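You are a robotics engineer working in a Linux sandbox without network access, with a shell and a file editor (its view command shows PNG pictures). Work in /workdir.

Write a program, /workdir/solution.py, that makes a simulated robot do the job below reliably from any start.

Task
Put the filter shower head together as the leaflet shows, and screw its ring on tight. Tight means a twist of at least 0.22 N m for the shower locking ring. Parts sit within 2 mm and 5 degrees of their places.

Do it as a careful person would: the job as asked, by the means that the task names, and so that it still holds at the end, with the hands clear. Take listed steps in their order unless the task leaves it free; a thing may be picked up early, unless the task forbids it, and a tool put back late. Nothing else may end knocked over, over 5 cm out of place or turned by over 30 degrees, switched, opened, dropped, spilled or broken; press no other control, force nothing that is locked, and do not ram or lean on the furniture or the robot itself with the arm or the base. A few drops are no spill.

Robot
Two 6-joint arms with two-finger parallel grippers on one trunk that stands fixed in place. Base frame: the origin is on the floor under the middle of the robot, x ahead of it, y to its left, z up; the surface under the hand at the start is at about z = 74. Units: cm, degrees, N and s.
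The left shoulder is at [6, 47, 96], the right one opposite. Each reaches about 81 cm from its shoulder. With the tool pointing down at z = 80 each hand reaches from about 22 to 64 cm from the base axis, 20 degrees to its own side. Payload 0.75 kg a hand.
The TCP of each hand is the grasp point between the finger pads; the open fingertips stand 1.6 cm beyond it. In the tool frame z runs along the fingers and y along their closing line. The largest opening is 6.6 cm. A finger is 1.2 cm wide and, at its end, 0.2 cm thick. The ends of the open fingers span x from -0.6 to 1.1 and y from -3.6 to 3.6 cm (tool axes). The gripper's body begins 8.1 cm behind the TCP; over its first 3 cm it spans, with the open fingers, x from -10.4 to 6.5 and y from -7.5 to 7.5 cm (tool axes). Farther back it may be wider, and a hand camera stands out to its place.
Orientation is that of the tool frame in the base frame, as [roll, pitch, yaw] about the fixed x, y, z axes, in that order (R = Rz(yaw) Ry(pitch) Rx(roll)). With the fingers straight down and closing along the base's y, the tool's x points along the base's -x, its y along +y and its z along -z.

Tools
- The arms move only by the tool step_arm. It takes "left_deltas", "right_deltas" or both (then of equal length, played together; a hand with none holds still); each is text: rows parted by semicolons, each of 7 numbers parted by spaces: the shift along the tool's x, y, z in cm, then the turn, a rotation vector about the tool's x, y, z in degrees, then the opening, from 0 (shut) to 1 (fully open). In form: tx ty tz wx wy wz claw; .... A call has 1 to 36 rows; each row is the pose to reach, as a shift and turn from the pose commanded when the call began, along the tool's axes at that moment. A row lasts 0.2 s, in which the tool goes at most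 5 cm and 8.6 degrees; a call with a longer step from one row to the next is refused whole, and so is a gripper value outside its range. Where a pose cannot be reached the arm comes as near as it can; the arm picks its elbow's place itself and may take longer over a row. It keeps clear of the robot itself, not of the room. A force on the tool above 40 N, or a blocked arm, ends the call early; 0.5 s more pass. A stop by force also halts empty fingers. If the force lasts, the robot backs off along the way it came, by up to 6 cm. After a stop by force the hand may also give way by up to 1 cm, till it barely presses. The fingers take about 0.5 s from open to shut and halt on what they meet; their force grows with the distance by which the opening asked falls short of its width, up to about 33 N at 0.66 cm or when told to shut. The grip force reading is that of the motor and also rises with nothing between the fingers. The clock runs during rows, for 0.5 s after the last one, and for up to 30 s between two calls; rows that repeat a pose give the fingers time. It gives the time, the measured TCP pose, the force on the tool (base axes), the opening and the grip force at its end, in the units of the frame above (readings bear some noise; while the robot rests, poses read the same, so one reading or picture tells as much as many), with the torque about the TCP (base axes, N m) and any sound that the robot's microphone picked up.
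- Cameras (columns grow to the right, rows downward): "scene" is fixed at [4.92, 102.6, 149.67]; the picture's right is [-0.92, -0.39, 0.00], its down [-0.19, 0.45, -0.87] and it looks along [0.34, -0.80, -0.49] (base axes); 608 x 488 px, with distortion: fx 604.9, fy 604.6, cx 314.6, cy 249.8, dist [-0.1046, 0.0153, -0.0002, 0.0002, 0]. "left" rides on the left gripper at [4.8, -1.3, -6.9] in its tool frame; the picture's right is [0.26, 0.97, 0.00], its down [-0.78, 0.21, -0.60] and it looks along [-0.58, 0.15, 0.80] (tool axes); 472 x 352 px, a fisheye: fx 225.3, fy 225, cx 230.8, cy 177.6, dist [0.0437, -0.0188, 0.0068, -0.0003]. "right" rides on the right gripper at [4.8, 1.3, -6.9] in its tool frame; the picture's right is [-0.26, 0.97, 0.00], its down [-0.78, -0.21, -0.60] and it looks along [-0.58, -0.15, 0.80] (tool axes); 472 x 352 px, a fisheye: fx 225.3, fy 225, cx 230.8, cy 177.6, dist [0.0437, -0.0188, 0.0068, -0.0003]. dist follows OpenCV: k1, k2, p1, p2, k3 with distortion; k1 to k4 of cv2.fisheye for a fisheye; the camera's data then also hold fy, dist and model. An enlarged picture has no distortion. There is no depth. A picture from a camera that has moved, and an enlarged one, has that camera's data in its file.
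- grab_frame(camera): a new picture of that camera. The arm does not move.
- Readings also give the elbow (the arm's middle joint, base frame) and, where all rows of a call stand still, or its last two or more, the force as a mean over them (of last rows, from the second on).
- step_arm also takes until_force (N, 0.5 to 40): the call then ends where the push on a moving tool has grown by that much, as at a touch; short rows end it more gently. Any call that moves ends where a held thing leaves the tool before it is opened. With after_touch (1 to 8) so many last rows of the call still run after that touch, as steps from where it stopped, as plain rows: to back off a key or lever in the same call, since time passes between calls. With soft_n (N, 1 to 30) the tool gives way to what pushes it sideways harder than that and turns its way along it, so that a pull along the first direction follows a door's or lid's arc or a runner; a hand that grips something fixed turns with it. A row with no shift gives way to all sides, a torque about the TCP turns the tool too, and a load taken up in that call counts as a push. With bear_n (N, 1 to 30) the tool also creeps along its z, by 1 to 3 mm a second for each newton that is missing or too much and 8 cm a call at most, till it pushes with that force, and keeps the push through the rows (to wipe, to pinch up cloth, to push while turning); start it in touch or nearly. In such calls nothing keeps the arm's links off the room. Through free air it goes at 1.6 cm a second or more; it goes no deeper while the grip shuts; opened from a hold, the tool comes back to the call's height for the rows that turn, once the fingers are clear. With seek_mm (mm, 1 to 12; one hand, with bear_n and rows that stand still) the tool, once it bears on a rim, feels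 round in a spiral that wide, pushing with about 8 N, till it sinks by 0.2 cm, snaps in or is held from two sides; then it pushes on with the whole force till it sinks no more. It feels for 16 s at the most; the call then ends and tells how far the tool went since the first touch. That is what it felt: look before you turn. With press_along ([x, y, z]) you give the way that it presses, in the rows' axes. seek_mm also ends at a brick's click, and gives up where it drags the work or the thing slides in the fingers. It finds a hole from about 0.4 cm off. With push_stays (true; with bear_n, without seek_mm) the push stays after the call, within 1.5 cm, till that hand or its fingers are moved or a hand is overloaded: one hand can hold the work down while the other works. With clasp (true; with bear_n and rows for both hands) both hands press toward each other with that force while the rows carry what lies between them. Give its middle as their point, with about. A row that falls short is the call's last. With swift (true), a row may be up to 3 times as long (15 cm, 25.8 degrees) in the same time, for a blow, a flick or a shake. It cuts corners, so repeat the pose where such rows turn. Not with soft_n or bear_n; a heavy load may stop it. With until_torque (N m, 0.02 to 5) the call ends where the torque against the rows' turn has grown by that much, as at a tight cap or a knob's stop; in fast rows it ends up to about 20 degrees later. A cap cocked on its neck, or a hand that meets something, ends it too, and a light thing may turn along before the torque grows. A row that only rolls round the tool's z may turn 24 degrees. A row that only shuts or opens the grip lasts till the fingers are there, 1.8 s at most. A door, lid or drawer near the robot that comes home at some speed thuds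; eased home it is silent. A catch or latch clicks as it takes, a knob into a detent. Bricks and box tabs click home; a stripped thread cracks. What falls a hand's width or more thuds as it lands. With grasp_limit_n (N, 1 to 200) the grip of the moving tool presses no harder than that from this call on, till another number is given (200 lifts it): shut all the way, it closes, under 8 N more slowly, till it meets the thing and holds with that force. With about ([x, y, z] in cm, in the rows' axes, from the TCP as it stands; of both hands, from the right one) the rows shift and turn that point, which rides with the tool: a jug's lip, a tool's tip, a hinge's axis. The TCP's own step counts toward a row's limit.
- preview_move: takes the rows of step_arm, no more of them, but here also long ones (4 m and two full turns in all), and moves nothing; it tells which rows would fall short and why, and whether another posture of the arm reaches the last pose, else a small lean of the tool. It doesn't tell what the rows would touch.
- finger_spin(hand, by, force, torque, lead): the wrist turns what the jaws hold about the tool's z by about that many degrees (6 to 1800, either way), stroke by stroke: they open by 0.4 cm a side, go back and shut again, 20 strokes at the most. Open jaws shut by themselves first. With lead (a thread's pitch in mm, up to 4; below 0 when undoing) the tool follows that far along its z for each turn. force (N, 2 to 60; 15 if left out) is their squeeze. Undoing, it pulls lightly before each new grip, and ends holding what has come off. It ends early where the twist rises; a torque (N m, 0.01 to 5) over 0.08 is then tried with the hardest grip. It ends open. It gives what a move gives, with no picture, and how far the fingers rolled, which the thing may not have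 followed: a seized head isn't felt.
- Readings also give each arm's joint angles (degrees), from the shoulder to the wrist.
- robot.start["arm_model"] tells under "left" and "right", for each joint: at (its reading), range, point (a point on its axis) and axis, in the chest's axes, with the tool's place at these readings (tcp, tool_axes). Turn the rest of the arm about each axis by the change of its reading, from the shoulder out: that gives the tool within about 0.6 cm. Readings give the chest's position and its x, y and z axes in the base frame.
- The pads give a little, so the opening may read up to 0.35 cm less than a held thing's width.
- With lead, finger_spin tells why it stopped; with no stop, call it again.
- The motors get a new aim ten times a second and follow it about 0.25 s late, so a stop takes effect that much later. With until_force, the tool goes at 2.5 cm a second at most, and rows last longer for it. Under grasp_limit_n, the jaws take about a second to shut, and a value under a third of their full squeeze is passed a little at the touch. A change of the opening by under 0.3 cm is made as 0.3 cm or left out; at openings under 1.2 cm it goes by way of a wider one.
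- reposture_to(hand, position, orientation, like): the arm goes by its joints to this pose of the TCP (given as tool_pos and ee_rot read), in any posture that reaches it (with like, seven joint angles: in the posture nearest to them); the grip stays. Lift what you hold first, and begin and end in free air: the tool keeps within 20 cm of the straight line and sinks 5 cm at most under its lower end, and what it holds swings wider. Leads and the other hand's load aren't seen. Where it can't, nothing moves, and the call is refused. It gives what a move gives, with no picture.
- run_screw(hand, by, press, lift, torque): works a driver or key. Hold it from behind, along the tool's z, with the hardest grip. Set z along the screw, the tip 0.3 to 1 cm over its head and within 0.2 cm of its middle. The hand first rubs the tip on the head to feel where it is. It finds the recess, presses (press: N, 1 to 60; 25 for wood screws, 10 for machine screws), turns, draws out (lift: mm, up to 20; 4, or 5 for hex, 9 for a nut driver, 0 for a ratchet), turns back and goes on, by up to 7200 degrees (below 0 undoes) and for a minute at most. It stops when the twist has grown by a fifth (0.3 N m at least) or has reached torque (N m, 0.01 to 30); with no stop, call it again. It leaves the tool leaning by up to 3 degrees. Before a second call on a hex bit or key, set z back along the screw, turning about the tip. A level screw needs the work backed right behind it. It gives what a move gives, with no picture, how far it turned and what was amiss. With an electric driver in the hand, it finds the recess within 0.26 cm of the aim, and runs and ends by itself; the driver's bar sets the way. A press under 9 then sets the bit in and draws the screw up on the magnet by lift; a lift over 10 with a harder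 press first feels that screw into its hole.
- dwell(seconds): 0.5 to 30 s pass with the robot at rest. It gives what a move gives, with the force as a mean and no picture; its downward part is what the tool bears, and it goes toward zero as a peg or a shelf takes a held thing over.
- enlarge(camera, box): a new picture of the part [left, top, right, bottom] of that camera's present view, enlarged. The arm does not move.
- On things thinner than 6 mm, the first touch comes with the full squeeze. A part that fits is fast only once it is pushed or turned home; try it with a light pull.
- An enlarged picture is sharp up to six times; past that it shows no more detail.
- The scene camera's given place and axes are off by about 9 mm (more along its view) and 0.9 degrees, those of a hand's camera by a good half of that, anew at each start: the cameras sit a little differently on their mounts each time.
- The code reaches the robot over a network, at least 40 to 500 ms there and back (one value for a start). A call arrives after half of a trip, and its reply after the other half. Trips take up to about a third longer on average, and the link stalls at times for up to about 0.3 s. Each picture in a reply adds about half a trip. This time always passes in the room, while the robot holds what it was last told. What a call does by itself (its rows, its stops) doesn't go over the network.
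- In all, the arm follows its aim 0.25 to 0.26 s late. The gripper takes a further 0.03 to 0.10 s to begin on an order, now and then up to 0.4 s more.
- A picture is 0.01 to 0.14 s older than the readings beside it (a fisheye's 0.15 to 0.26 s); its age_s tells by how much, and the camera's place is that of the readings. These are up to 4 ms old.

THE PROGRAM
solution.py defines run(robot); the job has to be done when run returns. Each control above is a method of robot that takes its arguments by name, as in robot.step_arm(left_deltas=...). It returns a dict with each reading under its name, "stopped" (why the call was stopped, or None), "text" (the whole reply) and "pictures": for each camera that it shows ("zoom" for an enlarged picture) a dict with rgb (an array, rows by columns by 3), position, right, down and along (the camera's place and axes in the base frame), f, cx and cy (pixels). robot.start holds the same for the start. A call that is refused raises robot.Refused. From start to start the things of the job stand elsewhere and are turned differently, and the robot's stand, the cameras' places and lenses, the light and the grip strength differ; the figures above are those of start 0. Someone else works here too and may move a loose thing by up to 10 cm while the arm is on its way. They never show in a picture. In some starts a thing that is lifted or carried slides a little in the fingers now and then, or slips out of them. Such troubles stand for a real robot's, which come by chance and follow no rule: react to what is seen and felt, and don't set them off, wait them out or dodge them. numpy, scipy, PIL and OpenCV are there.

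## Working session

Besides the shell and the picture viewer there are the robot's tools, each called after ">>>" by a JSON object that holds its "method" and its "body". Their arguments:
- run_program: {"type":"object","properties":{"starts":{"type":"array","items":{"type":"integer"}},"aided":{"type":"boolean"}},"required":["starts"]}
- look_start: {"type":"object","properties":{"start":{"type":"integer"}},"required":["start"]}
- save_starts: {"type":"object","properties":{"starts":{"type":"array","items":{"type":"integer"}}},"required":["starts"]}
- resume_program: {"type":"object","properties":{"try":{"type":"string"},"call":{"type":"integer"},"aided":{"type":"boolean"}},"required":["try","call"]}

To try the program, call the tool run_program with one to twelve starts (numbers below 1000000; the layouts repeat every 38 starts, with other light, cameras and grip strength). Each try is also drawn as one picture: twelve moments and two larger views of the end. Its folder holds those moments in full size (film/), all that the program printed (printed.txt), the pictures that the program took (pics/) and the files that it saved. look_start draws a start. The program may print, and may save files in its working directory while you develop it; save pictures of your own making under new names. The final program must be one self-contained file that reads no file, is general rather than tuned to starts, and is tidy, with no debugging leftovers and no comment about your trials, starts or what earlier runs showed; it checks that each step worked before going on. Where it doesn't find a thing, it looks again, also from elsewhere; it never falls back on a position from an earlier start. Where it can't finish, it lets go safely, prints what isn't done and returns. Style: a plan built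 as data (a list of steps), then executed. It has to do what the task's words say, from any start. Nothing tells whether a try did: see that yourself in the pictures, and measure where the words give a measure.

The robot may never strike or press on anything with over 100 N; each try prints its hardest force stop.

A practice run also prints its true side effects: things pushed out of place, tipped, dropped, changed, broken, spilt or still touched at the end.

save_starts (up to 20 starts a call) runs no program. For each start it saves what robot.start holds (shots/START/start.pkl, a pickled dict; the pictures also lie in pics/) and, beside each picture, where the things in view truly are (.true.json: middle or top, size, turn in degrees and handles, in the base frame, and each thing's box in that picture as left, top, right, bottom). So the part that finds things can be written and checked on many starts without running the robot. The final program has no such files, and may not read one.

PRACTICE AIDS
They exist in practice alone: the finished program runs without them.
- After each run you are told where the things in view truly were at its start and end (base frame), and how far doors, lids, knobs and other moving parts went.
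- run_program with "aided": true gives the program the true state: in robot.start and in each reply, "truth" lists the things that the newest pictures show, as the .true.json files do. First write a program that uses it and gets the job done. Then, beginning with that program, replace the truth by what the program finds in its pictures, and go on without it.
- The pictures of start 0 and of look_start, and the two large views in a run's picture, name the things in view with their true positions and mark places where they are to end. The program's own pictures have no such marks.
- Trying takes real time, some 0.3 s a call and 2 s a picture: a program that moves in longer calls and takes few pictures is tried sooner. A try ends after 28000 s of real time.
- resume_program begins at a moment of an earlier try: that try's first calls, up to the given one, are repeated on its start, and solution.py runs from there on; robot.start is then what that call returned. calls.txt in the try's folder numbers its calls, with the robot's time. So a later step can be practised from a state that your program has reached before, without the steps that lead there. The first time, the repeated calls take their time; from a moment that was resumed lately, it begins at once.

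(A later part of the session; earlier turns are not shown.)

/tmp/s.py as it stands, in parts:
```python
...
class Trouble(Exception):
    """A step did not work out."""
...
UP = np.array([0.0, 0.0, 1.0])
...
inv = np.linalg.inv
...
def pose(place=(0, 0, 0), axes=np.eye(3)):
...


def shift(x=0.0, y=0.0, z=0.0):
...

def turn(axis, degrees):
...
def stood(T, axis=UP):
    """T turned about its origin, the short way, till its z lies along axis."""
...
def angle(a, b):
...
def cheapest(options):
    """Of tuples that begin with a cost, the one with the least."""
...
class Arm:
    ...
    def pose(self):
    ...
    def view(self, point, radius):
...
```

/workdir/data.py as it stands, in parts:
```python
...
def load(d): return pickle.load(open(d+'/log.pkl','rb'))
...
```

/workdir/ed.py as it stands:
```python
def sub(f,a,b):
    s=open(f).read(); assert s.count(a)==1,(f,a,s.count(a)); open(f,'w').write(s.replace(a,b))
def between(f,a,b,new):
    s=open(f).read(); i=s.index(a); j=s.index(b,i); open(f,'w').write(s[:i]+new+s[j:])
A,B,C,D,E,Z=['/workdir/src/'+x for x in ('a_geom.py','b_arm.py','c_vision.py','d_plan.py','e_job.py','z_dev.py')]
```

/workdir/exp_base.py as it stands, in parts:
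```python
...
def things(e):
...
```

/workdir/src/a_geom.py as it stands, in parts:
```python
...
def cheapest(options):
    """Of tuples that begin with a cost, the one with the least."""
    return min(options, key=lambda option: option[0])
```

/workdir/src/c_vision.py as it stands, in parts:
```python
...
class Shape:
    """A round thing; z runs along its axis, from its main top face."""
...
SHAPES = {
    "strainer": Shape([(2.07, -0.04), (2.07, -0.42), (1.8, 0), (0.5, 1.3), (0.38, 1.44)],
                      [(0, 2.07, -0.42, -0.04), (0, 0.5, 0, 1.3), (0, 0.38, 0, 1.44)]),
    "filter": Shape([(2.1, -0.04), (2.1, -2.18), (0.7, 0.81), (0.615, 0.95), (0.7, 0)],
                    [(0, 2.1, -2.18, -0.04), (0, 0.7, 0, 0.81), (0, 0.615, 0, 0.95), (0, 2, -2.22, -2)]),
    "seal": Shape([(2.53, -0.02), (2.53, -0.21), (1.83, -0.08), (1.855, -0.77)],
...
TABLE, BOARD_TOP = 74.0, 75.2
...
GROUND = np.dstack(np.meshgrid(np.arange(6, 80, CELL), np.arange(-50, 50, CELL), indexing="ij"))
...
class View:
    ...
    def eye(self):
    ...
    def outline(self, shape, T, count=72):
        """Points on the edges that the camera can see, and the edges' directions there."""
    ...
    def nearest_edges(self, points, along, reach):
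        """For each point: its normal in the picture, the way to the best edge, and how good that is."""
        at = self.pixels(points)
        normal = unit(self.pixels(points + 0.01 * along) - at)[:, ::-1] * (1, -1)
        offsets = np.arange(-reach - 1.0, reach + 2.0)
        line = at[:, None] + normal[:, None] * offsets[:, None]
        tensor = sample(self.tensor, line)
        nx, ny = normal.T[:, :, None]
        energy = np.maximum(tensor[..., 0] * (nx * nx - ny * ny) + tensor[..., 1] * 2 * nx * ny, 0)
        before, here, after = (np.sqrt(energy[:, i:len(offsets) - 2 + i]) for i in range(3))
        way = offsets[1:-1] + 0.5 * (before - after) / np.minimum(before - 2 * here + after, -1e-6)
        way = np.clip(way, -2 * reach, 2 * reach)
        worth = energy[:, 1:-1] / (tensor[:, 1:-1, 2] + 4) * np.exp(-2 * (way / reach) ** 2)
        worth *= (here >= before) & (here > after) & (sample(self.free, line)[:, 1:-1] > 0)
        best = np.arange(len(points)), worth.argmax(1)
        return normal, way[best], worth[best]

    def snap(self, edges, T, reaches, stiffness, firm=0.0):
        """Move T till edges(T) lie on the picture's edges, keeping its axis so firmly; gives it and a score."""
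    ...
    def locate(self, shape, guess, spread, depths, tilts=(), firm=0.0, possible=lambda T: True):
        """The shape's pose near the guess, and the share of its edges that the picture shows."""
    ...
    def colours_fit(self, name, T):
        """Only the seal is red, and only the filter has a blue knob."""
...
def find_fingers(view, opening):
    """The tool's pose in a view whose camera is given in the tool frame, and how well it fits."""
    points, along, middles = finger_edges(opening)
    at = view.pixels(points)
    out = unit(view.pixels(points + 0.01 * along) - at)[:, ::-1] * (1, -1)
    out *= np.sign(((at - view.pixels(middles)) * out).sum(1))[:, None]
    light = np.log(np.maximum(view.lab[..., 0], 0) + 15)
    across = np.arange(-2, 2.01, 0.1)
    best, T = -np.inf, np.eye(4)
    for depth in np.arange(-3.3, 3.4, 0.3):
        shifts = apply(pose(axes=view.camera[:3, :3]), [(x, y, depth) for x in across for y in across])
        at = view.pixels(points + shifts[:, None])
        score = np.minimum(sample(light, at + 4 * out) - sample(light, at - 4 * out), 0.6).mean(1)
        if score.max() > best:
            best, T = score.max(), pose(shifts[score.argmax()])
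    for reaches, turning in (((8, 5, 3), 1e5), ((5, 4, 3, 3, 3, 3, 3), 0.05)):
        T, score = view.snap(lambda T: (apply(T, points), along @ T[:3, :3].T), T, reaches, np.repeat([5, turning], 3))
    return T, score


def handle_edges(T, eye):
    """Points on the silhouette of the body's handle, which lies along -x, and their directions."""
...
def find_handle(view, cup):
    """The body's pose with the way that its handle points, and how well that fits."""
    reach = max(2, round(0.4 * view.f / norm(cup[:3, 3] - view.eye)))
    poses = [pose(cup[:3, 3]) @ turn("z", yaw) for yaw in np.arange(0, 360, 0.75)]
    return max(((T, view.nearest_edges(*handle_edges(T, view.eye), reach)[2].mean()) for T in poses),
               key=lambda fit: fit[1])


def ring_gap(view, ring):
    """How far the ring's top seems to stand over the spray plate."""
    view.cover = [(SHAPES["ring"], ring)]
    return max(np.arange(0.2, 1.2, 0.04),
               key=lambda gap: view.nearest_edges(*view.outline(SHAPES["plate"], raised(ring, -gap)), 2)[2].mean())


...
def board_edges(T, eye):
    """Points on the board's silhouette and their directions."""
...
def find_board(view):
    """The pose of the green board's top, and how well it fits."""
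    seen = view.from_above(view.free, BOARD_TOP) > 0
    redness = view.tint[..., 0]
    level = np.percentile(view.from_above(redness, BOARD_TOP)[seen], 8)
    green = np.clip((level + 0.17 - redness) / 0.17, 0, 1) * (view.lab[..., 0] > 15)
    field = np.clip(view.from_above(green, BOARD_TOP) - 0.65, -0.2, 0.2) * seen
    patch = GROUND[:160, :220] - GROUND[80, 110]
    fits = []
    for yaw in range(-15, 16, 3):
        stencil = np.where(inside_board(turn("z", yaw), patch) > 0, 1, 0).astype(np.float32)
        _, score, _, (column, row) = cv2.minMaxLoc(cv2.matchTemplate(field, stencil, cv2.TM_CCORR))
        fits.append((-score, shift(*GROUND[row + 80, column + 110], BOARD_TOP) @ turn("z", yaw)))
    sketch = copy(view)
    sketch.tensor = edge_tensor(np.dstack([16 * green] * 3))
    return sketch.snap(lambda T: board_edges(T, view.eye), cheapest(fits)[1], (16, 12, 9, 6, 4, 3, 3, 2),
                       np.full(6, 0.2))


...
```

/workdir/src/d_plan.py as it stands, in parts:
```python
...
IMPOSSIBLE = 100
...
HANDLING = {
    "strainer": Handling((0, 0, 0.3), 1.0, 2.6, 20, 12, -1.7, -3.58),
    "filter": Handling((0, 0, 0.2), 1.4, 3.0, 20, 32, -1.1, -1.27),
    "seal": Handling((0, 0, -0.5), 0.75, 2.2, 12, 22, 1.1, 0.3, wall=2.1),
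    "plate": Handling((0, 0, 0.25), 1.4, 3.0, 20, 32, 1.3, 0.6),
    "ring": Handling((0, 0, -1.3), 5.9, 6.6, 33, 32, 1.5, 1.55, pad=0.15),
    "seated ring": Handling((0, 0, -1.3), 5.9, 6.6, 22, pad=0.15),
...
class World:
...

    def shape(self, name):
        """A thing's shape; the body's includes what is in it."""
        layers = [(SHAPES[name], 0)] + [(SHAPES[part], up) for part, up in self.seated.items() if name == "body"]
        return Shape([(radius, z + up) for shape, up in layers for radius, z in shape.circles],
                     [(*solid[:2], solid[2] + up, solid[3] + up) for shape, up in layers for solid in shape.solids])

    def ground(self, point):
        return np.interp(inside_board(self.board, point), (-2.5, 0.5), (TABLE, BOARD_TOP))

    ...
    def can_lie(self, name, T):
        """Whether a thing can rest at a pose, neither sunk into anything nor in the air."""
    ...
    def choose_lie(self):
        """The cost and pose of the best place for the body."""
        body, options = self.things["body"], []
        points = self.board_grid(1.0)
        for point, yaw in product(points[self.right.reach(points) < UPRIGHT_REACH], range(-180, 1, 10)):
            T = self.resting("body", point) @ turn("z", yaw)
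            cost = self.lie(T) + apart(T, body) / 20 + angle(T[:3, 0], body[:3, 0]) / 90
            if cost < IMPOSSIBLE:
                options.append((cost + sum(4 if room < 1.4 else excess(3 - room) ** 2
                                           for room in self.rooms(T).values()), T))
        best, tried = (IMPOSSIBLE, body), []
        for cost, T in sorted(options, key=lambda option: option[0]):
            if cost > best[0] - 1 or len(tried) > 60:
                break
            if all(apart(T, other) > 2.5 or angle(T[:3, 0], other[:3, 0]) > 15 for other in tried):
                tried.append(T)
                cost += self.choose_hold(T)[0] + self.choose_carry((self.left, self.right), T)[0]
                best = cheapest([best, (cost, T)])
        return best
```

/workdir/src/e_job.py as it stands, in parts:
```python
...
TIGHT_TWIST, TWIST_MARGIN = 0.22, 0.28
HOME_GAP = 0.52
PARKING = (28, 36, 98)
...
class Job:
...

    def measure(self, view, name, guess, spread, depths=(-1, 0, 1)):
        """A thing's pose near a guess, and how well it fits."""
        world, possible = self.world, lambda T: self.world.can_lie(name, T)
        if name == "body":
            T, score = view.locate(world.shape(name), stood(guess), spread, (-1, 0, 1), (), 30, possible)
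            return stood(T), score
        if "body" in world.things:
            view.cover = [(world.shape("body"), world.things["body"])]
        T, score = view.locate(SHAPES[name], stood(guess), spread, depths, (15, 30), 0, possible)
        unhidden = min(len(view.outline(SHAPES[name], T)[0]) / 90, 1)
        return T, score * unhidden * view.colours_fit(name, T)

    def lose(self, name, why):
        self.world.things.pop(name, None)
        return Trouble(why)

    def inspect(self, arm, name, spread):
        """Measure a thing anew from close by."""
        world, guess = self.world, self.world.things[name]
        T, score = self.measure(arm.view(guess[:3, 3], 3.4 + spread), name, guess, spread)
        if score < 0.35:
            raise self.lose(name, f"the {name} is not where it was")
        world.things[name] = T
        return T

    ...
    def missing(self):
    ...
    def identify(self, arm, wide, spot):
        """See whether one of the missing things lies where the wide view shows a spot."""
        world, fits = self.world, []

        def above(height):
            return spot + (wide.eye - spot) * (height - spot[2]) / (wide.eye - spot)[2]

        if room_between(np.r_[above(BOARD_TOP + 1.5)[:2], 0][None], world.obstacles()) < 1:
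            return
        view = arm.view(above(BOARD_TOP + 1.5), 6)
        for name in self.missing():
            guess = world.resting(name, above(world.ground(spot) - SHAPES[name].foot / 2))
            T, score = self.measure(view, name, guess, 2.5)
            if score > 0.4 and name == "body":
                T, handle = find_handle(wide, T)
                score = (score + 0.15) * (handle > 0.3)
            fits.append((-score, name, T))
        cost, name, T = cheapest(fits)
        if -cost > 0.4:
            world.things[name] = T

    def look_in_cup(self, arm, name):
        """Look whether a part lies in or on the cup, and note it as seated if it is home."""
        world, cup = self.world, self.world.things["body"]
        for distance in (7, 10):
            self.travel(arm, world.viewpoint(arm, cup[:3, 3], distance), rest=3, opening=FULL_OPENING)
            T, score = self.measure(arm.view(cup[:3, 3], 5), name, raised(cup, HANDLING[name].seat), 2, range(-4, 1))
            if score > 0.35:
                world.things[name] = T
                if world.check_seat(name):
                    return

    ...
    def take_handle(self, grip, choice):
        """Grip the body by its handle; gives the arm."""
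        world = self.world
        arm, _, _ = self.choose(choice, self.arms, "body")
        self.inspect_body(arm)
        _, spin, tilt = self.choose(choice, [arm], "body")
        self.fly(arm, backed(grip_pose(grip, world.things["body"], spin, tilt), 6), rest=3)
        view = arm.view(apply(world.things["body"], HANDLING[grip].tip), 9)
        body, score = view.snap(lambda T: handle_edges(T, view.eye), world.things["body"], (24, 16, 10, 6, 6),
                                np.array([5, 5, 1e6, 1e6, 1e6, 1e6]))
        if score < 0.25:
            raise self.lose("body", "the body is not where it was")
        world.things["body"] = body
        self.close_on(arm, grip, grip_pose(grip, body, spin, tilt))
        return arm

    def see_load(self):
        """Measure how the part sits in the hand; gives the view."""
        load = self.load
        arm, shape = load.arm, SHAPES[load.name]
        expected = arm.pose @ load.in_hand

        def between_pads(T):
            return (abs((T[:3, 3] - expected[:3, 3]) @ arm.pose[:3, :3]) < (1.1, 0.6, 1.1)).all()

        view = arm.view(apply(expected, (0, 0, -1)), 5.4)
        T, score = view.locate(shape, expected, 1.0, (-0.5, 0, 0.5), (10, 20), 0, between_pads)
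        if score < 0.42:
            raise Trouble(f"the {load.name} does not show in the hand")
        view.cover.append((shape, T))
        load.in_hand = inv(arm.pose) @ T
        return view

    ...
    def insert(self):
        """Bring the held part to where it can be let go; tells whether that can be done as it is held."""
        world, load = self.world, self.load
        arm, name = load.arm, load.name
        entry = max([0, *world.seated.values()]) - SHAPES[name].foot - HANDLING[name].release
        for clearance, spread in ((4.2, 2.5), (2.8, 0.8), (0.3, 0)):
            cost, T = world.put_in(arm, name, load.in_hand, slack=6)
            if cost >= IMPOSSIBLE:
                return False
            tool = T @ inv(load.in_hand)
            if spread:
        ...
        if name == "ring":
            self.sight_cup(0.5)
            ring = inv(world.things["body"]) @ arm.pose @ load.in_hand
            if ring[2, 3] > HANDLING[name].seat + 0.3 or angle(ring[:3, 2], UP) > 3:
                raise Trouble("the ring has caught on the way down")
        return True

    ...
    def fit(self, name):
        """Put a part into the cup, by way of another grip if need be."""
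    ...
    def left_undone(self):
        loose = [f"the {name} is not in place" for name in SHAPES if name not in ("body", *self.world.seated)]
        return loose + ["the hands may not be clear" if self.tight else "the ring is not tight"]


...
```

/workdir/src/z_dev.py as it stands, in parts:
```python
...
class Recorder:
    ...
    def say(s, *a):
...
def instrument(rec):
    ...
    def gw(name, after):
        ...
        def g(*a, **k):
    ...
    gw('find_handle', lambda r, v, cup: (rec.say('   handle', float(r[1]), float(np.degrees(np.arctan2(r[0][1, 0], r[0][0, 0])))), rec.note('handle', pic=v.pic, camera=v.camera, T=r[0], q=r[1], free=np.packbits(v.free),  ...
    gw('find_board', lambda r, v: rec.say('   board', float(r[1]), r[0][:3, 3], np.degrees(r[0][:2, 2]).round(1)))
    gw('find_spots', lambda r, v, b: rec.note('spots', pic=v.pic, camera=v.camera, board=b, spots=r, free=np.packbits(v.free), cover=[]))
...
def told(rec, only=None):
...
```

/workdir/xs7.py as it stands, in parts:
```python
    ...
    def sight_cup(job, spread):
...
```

```bash
cd /workdir && cat > e4.py <<'EOF'
from ed import *
sub(C,'''    return sketch.snap(lambda T: board_edges(T, view.eye), cheapest(fits)[1], (16, 12, 9, 6, 4, 3, 3, 2),
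                       np.full(6, 0.2))''','''    return sketch.snap(lambda T: board_edges(T, view.eye), cheapest(fits)[1],
                       (40, 40, 24, 24, 16, 12, 9, 6, 4, 3, 3, 2), np.full(6, 0.2))''')
sub(C,'''    return max(np.arange(0.2, 1.2, 0.04),''','''    return max(np.arange(0.2, 1.6, 0.04),''')
between(D,'    def shape(self, name):','    def ground(self','''    def body_shape(self, *more):
        """The body with the parts that are seated in it, and with some more."""
        heights = {"body": 0, **self.seated, **{name: HANDLING[name].seat for name in more}}
        layers = [(SHAPES[name], up) for name, up in heights.items()]
        return Shape([(radius, z + up) for shape, up in layers for radius, z in shape.circles],
                     [(*solid[:2], solid[2] + up, solid[3] + up) for shape, up in layers for solid in shape.solids])

    def unseated(self):
        return [name for name in SHAPES if name not in ("body", *self.seated)]

''')
between(E,'    def measure(self','    def lose(self','''    def measure(self, view, name, guess, spread, depths=(-1, 0, 1)):
        """A thing's pose near a guess, and how well it fits; the part due next, if missing, may lie on the body."""
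        world = self.world

        def possible(T):
            return world.can_lie(name, T) and angle(T[:3, 2], view.eye - T[:3, 3]) < 68

        if name == "body":
            shapes = [world.body_shape()]
            shapes += [world.body_shape(part) for part in world.unseated()[:1] if part in self.missing()]
            T, score = best(view.locate(shape, stood(guess), spread, depths, (), 30, possible) for shape in shapes)
            return stood(T), score
        if "body" in world.things:
            view.cover = [(world.body_shape(), world.things["body"])]
        T, score = view.locate(SHAPES[name], stood(guess), spread, depths, (15, 30), 0, possible)
        unhidden = min(len(view.outline(SHAPES[name], T)[0]) / 90, 1)
        return T, score * unhidden * view.colours_fit(name, T)

''')
sub(A,'''    return min(options, key=lambda option: option[0])
''','''    return min(options, key=lambda option: option[0])


def best(fits):
    """Of tuples that end with a score, the one with the highest."""
    return max(fits, key=lambda fit: fit[-1])
''')
sub(C,'''    return max(((T, view.nearest_edges(*handle_edges(T, view.eye), reach)[2].mean()) for T in poses),
               key=lambda fit: fit[1])''','''    return best((T, view.nearest_edges(*handle_edges(T, view.eye), reach)[2].mean()) for T in poses)''')
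sub(C,'''        best = np.arange(len(points)), worth.argmax(1)
        return normal, way[best], worth[best]''','''        chosen = np.arange(len(points)), worth.argmax(1)
        return normal, way[chosen], worth[chosen]''')
sub(C,'''    best, T = -np.inf, np.eye(4)
''','''    fits = []
''')
sub(C,'''        if score.max() > best:
            best, T = score.max(), pose(shifts[score.argmax()])
''','''        fits.append((pose(shifts[score.argmax()]), score.max()))
    T, score = best(fits)
''')
sub(C,'''        fits.append((-score, shift(*GROUND[row + 80, column + 110], BOARD_TOP) @ turn("z", yaw)))''','''        fits.append((shift(*GROUND[row + 80, column + 110], BOARD_TOP) @ turn("z", yaw), score))''')
sub(C,'cheapest(fits)[1],','best(fits)[0],')
sub(D,'''        best, tried = (IMPOSSIBLE, body), []''','''        choice, tried = (IMPOSSIBLE, body), []''')
sub(D,'if cost > best[0] - 1','if cost > choice[0] - 1')
sub(D,'''                best = cheapest([best, (cost, T)])
        return best''','''                choice = cheapest([choice, (cost, T)])
        return choice''')
sub(E,'''            fits.append((-score, name, T))
        cost, name, T = cheapest(fits)
        if -cost > 0.4:''','''            fits.append((name, T, score))
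        name, T, score = best(fits)
        if score > 0.4:''')
sub(E,'''range(-4, 1))
            if score > 0.35:''','''range(-4, 1))
            if score > 0.42:''')
sub(E,'''                                np.array([5, 5, 1e6, 1e6, 1e6, 1e6]))
        if score < 0.25:''','''                                np.array([5, 5, 1e6, 1e6, 1e6, 1e6]))
        if score < 0.45:''')
sub(E,'''        if score < 0.35:
            del self.world.seated["ring"]
            raise Trouble("the ring does not show on the body")''','''        if score < 0.42:
            del self.world.seated["ring"]
            raise self.lose("body", "the ring does not show on the body")''')
sub(E,'''            self.sight_cup(0.5)
            ring = inv(world.things["body"]) @ arm.pose @ load.in_hand
            if ring[2, 3] > HANDLING[name].seat + 0.3 or angle(ring[:3, 2], UP) > 3:
                raise Trouble("the ring has caught on the way down")
''','''            view, ring = self.see_load(), arm.pose @ load.in_hand
            if angle(ring[:3, 2], UP) > 2.5 or ring_gap(view, stood(ring)) > THREAD_GAP:
                raise Trouble("the ring has caught on the way down")
''')
sub(E,'HOME_GAP = 0.52','THREAD_GAP, HOME_GAP = 1.03, 0.52')
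sub(D,'33, 32, 1.5, 1.55, pad=0.15)','33, 32, 1.25, 1.5, pad=0.15)')
sub(E,'''        loose = [f"the {name} is not in place" for name in SHAPES if name not in ("body", *self.world.seated)]''','''        loose = [f"the {name} is not in place" for name in self.world.unseated()]''')
sub(Z,'''    gw('find_board',''','''    gw('ring_gap', lambda r, v, ring: rec.say('   GAP', float(r), told(rec, 'ring')))
    gw('find_board',''')
EOF
python3 e4.py; grep -n "\.shape(" src/*.py; grep -n "best" src/*.py;  cat src/[a-y]_*.py | awk 'length>120{print NR": "length}'
```

```text
src/a_geom.py:94:def best(fits):
src/c_vision.py:128:        """For each point: its normal in the picture, the way to the best edge, and how good that is."""
src/c_vision.py:165:        """Poses around the guess, best first, by sliding the outline over the picture's edges."""
src/c_vision.py:240:    T, score = best(fits)
src/c_vision.py:259:    return best((T, view.nearest_edges(*handle_edges(T, view.eye), reach)[2].mean()) for T in poses)
src/c_vision.py:304:    return sketch.snap(lambda T: board_edges(T, view.eye), best(fits)[0],
src/d_plan.py:184:        """Like set_down, for the best of some places."""
src/d_plan.py:268:        """The cost and pose of the best place for the body."""
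src/e_job.py:77:            T, score = best(view.locate(shape, stood(guess), spread, depths, (), 30, possible) for shape in shapes)
src/e_job.py:128:        name, T, score = best(fits)
```

```bash
cd /workdir && ls && wc -l src/*.py && cat mk.py
```

```text
big.py
data.py
dev.py
e1.py
e2.py
e3.py
e4.py
ed.py
exp_base.py
fits.pkl
fits2.pkl
kin0.py
lay.py
mk.py
mont.py
o1.txt
o2.txt
pics
rp.py
runs
shots
shw.py
solution.py
src
st.py
start0
t1.py
t10.py
t11.py
t12.py
t13.py
t14.py
t15.py
t16.py
t17.py
t18.py
t19.py
t2.py
t20.py
t21.py
t22.py
t23.py
t24.py
t25.py
t26.py
t27.py
t28.py
t29.py
t3.py
t30.py
t31.py
t32.py
t33.py
t34.py
t35.py
t36.py
t37.py
t38.py
t39.py
t4.py
t40.py
t41.py
t42.py
t43.py
t44.py
t5.py
t6.py
t7.py
t8.py
t9.py
tr.sh
views_filter.pkl
views_plate.pkl
views_ring.pkl
views_seal.pkl
views_strainer.pkl
vis0.py
x1.py
x2.py
x3.py
x4.py
x5.py
x6.py
xs1.py
xs2.py
xs3.py
xs4.py
xs5.py
xs6.py
xs7.py
   98 src/a_geom.py
  211 src/b_arm.py
  336 src/c_vision.py
  287 src/d_plan.py
  491 src/e_job.py
  128 src/z_dev.py
 1551 total
"""mk.py [run call [extra.py]] : dev build, optionally resuming from a saved state"""
import sys,glob,pickle,base64,zlib
s=''.join(open(f).read() for f in sorted(glob.glob('src/[a-z]_*.py')))
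if len(sys.argv)>2:
    b=pickle.load(open(f'runs/{sys.argv[1]}/states.pkl','rb'))[int(sys.argv[2])]
    s+=f"\nimport base64,zlib\nRESUME = zlib.decompress(base64.b64decode({base64.b64encode(zlib.compress(b))!r}))\n"
    for f in sys.argv[3:]: s+=open(f).read()
open('solution.py','w').write(s)
```

```bash
cd /workdir && cat src/a_geom.py src/b_arm.py
```

```text
"""Put the filter shower head together and screw its locking ring on tight.

Units are cm, degrees, N and s.  A pose is a 4x4 matrix in the base frame.
"""
from contextlib import suppress
from copy import copy
from dataclasses import dataclass
from itertools import product

import cv2
import numpy as np
from scipy.optimize import least_squares
from scipy.spatial.transform import Rotation


class Trouble(Exception):
    """A step did not work out."""


# ---------------------------------------------------------------- geometry

UP = np.array([0.0, 0.0, 1.0])
norm = np.linalg.norm
inv = np.linalg.inv


def unit(v):
    return v / norm(v, axis=-1, keepdims=True)


def pose(place=(0, 0, 0), axes=np.eye(3)):
    T = np.eye(4)
    T[:3, :3], T[:3, 3] = axes, place
    return T


def shift(x=0.0, y=0.0, z=0.0):
    return pose((x, y, z))


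def turn(axis, degrees):
    i, j = {"x": (1, 2), "y": (2, 0), "z": (0, 1)}[axis]
    T = np.eye(4)
    T[i, i] = T[j, j] = np.cos(np.radians(degrees))
    T[j, i] = np.sin(np.radians(degrees))
    T[i, j] = -T[j, i]
    return T


def twist(step):
    """The pose for a shift and a rotation vector."""
    return pose(step[:3], Rotation.from_rotvec(step[3:], degrees=True).as_matrix())


def step_between(A, B):
    """Shift and rotation vector that lead from A to B, in A's axes."""
    D = inv(A) @ B
    return np.r_[D[:3, 3], Rotation.from_matrix(D[:3, :3]).as_rotvec(degrees=True)]


def stood(T, axis=UP):
    """T turned about its origin, the short way, till its z lies along axis."""
    across = np.cross(T[:3, 2], axis)
    spin = across * angle(T[:3, 2], axis) / max(norm(across), 1e-9)
    return pose(T[:3, 3], Rotation.from_rotvec(spin, degrees=True).as_matrix() @ T[:3, :3])


def angle(a, b):
    return np.degrees(np.arccos(np.clip(unit(a) @ unit(b), -1, 1)))


def apply(T, points):
    return np.asarray(points) @ T[:3, :3].T + T[:3, 3]


def apart(A, B):
    """Level distance between two poses."""
    return norm(A[:2, 3] - B[:2, 3])


def backed(tool, by):
    return tool @ shift(z=-by)


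def raised(T, by):
    return shift(z=by) @ T


def cheapest(options):
    """Of tuples that begin with a cost, the one with the least."""
    return min(options, key=lambda option: option[0])


def best(fits):
    """Of tuples that end with a score, the one with the highest."""
    return max(fits, key=lambda fit: fit[-1])


# -------------------------------------------------------------------- arms

SHOULDER = {"left": np.array([6.0, 47.0, 96.0]), "right": np.array([6.0, -47.0, 96.0])}
UPPER_ARM, FOREARM, HAND, ELBOW_SET = 30.594, 30.0, 20.0, 11.31
FULL_OPENING = 6.6
SAG = np.array([0.03, 0.5, 0.0, 0.25, 0.0, -0.18])
PLAY = np.array([0.15, 1.1, 0.38, 0.15, 0.21, 0.18])
FINGERS_DOWN = turn("y", 180)


def forward(side, q):
    """Tool pose for base, shoulder, elbow, forearm roll, wrist pitch and spin."""
    return (shift(*SHOULDER[side]) @ turn("z", q[0]) @ turn("y", q[1] + ELBOW_SET)
            @ shift(z=UPPER_ARM) @ turn("y", q[2] - ELBOW_SET) @ shift(z=FOREARM)
            @ turn("z", q[3]) @ turn("y", q[4]) @ turn("z", q[5]) @ shift(z=HAND))


def inverse(side, T):
    wrist = T[:3, 3] - HAND * T[:3, 2] - SHOULDER[side]
    span = min(norm(wrist), UPPER_ARM + FOREARM - 1e-3)
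    base = np.degrees(np.arctan2(wrist[1], wrist[0]))
    slope = np.degrees(np.arctan2(norm(wrist[:2]), wrist[2]))
    rise, fall = (np.degrees(np.arccos((a * a + span * span - b * b) / (2 * a * span)))
                  for a, b in ((UPPER_ARM, FOREARM), (FOREARM, UPPER_ARM)))
    W = (turn("z", base) @ turn("y", slope + fall)).T[:3, :3] @ T[:3, :3]
    wrist_joints = np.arctan2(W[1, 2], W[0, 2]), np.arccos(W[2, 2]), np.arctan2(W[2, 1], -W[2, 0])
    return np.r_[base, slope - rise - ELBOW_SET, rise + fall + ELBOW_SET, np.degrees(wrist_joints)]


def camera_pose(picture):
    U, _, V = np.linalg.svd(np.array([picture[k] for k in ("right", "down", "along")]).T)
    return pose(picture["position"], U @ V)


class Arm:
    """One arm with its camera; takes and gives poses freed of the readings' errors."""

    def __init__(self, robot, side):
        self.robot, self.side = robot, side
        self.error = np.zeros(6)
        self.sightings = []
        self.play = PLAY.copy()
        self.claw = 1.0
        self.read(robot.start)
        self.way = np.zeros(6)
        self.command = self.joints - SAG
        self.lens = robot.start["pictures"][side]
        self.mount = inv(self.pose) @ camera_pose(self.lens)

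    def read(self, reply):
        axes = Rotation.from_euler("xyz", reply[self.side + "_ee_rot"], degrees=True).as_matrix()
        self.joints = inverse(self.side, pose(reply[self.side + "_tool_pos"], axes))
        self.opening = reply[self.side + "_opening"]
        self.torque = np.array(reply[self.side + "_torque"])

    def lose_command(self):
        self.way = np.zeros(6)
        self.command = self.joints

    @property
    def pose(self):
        return forward(self.side, self.joints + self.error)

    def solve(self, T):
        return inverse(self.side, T) - self.error

    def strain(self, T):
        """Degrees by which a pose lies outside the joints' comfortable ranges."""
        q = self.solve(T)
        low, high = (-90, -40, 36, -80, 12, -165), (90, 68, 150, 80, 122, 165)
        beyond = max(0, norm(T[:3, 3] - HAND * T[:3, 2] - SHOULDER[self.side]) - 60)
        return np.maximum(np.maximum(low - q, q - high), 0).sum() + 10 * beyond

    def reach(self, points):
        return norm(np.asarray(points)[..., :2] - SHOULDER[self.side][:2], axis=-1)

    def calibrate(self, seen, height, place=(np.nan, np.nan)):
        """Learn the joints' zero errors from a thing that is known to stand level; gives its pose anew."""
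        self.sightings.append((self.joints, inv(self.pose) @ seen, np.r_[place, height]))

        def misfit(error):
            out = [error / 2.0]
            for joints, in_tool, known in self.sightings:
                T = forward(self.side, joints + error) @ in_tool
                out += [np.degrees(T[:2, 2]) / 0.6, np.nan_to_num(T[:3, 3] - known) / 0.25]
            return np.concatenate(out)

        self.error = least_squares(misfit, self.error, loss="soft_l1", f_scale=2).x
        return self.pose @ self.sightings[-1][1]

    def path(self, targets, pace):
        """Joint readings along straight lines through the targets."""
        here, out = self.joints, []
        for target in targets:
            there = self.solve(target)
            A, B = forward(self.side, here), forward(self.side, there)
            rows = max(norm(B[:3, 3] - A[:3, 3]) / pace, abs(there[5] - here[5]) / 7.5,
                       norm(step_between(A, B)[3:]) / 7.5, 1)
            for s in np.linspace(0, 1, int(np.ceil(rows)) + 1)[1:]:
                T = forward(self.side, here + s * (there - here))
                T[:3, 3] = A[:3, 3] + s * (B[:3, 3] - A[:3, 3])
                out.append(inverse(self.side, T))
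            here = there
        return out

    def send(self, commands, **options):
        """Play joint commands as rows of step_arm."""
        poses = [forward(self.side, self.command)]
        for q in commands:
            A = poses[-1]
            step = step_between(A, forward(self.side, q))
            parts = int(max(norm(step[:3]) / 4.9, norm(step[3:]) / 8.4)) + 1
            poses += [A @ twist(step * (i + 1) / parts) for i in range(parts)]
        for first in range(0, len(poses) - 1, 36):
            rows = [np.r_[step_between(poses[first], T), self.claw] for T in poses[first + 1:first + 37]]
            text = ";".join(" ".join(f"{value:.3f}" for value in row) for row in rows)
            reply = self.robot.step_arm(**{self.side + "_deltas": text}, **options)
            self.read(reply)
            if reply["stopped"]:
                self.lose_command()
                return reply["stopped"]
        self.command = commands[-1]
        return None

    def move(self, *targets, pace=3.5, rest=2, opening=None, free=True):
        """Go through the targets, leading each joint by its friction; gives the shortfall."""
        if opening is not None:
            self.claw = opening / FULL_OPENING
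        start = last = self.joints
        commands = []
        for q in self.path(targets, pace):
            moving = abs(q - last) > 0.04
            self.way = np.where(moving, np.sign(q - last), self.way)
            last = np.where(moving, q, last)
            commands.append(last - SAG + self.way * self.play)
        stopped = self.send(commands + commands[-1:] * rest)
        if stopped:
            raise Trouble(f"the {self.side} arm was stopped: {stopped}")
        if free:
            if abs(last - start).max() < 3:
                self.play = np.clip(self.play + 0.25 * self.way * (last - self.joints), 0.8 * PLAY, 1.2 * PLAY)
            self.command = self.joints - SAG + self.way * self.play
        return targets[-1][:3, 3] - self.pose[:3, 3]

    def settle(self, target, within, **options):
        """Come to rest at the target; the light wrist joints make up the last sideways error."""
        miss, push = self.move(target, rest=3, **options), 0
        for _ in range(5):
            wrist = backed(self.pose, HAND)
            rise = -miss @ wrist[:3, 2] / wrist[2, 2]
            if abs(rise) > 0.25 or norm(miss[:2]) > 0.45:
                push -= miss[2]
                if push > 1.5 or miss[2] < -0.8:
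                    break
                self.move(target, rest=3)
            elif norm(miss[:2]) > within:
                self.move(stood(wrist, unit(target[:3, 3] + rise * UP - wrist[:3, 3])) @ shift(z=HAND))
            else:
                break
            miss = target[:3, 3] - self.pose[:3, 3]
        return miss

    def roll(self, degrees, rows, **options):
        """Turn the wrist alone; gives why it was stopped, if it was."""
        commands = [self.command + (0, 0, 0, 0, 0, a) for a in np.linspace(0, degrees, rows + 1)[1:]]
        return self.send(commands + commands[-1:], **options)

    def stir(self):
        """Take the fingertips round a small spiral by the wrist alone, keeping any push."""
        pitch = np.radians(self.joints[4])
        phases = np.linspace(0, 4 * np.pi, 17)[1:]
        sways = np.interp(phases, (0, 4 * np.pi), (0.5, 1.2)) * np.exp(1j * phases)
        commands = [self.command + (0, 0, 0, s.real / np.sin(pitch), s.imag, -s.real / np.tan(pitch)) for s in sways]
        self.send(commands + [self.command] * 2)

    def grip(self, opening, **options):
        self.claw = opening / FULL_OPENING
        self.send([self.command] * 3, **options)
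        return self.opening

    def box_around(self, point, radius):
        """The part of the fisheye picture that shows a ball around a point."""
        v = apply(inv(self.pose @ self.mount), point)
        off = np.radians(angle(v, UP))
        bend = 1 + self.lens["dist"] @ off ** np.array([2, 4, 6, 8])
        middle = self.lens["f"] * off * bend * unit(v[:2]) + (self.lens["cx"], self.lens["cy"])
        half = min(self.lens["f"] * radius / norm(v), 150)
        size = np.array(self.lens["rgb"].shape[1::-1])
        middle = np.clip(middle, half, size - half)
        return [int(c) for c in np.r_[middle - half, middle + half]]

    def look(self, box):
        picture = self.robot.enlarge(camera=self.side, box=box)["pictures"]["zoom"]
        return View(picture, self.pose @ self.mount)

    def view(self, point, radius):
        return self.look(self.box_around(point, radius)).mask_fingers(self.pose, self.opening)

    def wide_view(self):
        return self.look([50, 0, 420, 240]).mask_fingers(self.pose, self.opening)

    def calibrate_camera(self):
        """Learn from the open fingers where the camera sits; tells whether they showed well."""
        view = self.look([110, 50, 350, 230])
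        view.camera = self.mount
        tool, score = find_fingers(view, self.opening)
        if score > 0.8:
            self.mount = inv(tool) @ self.mount
        return score > 0.8
```

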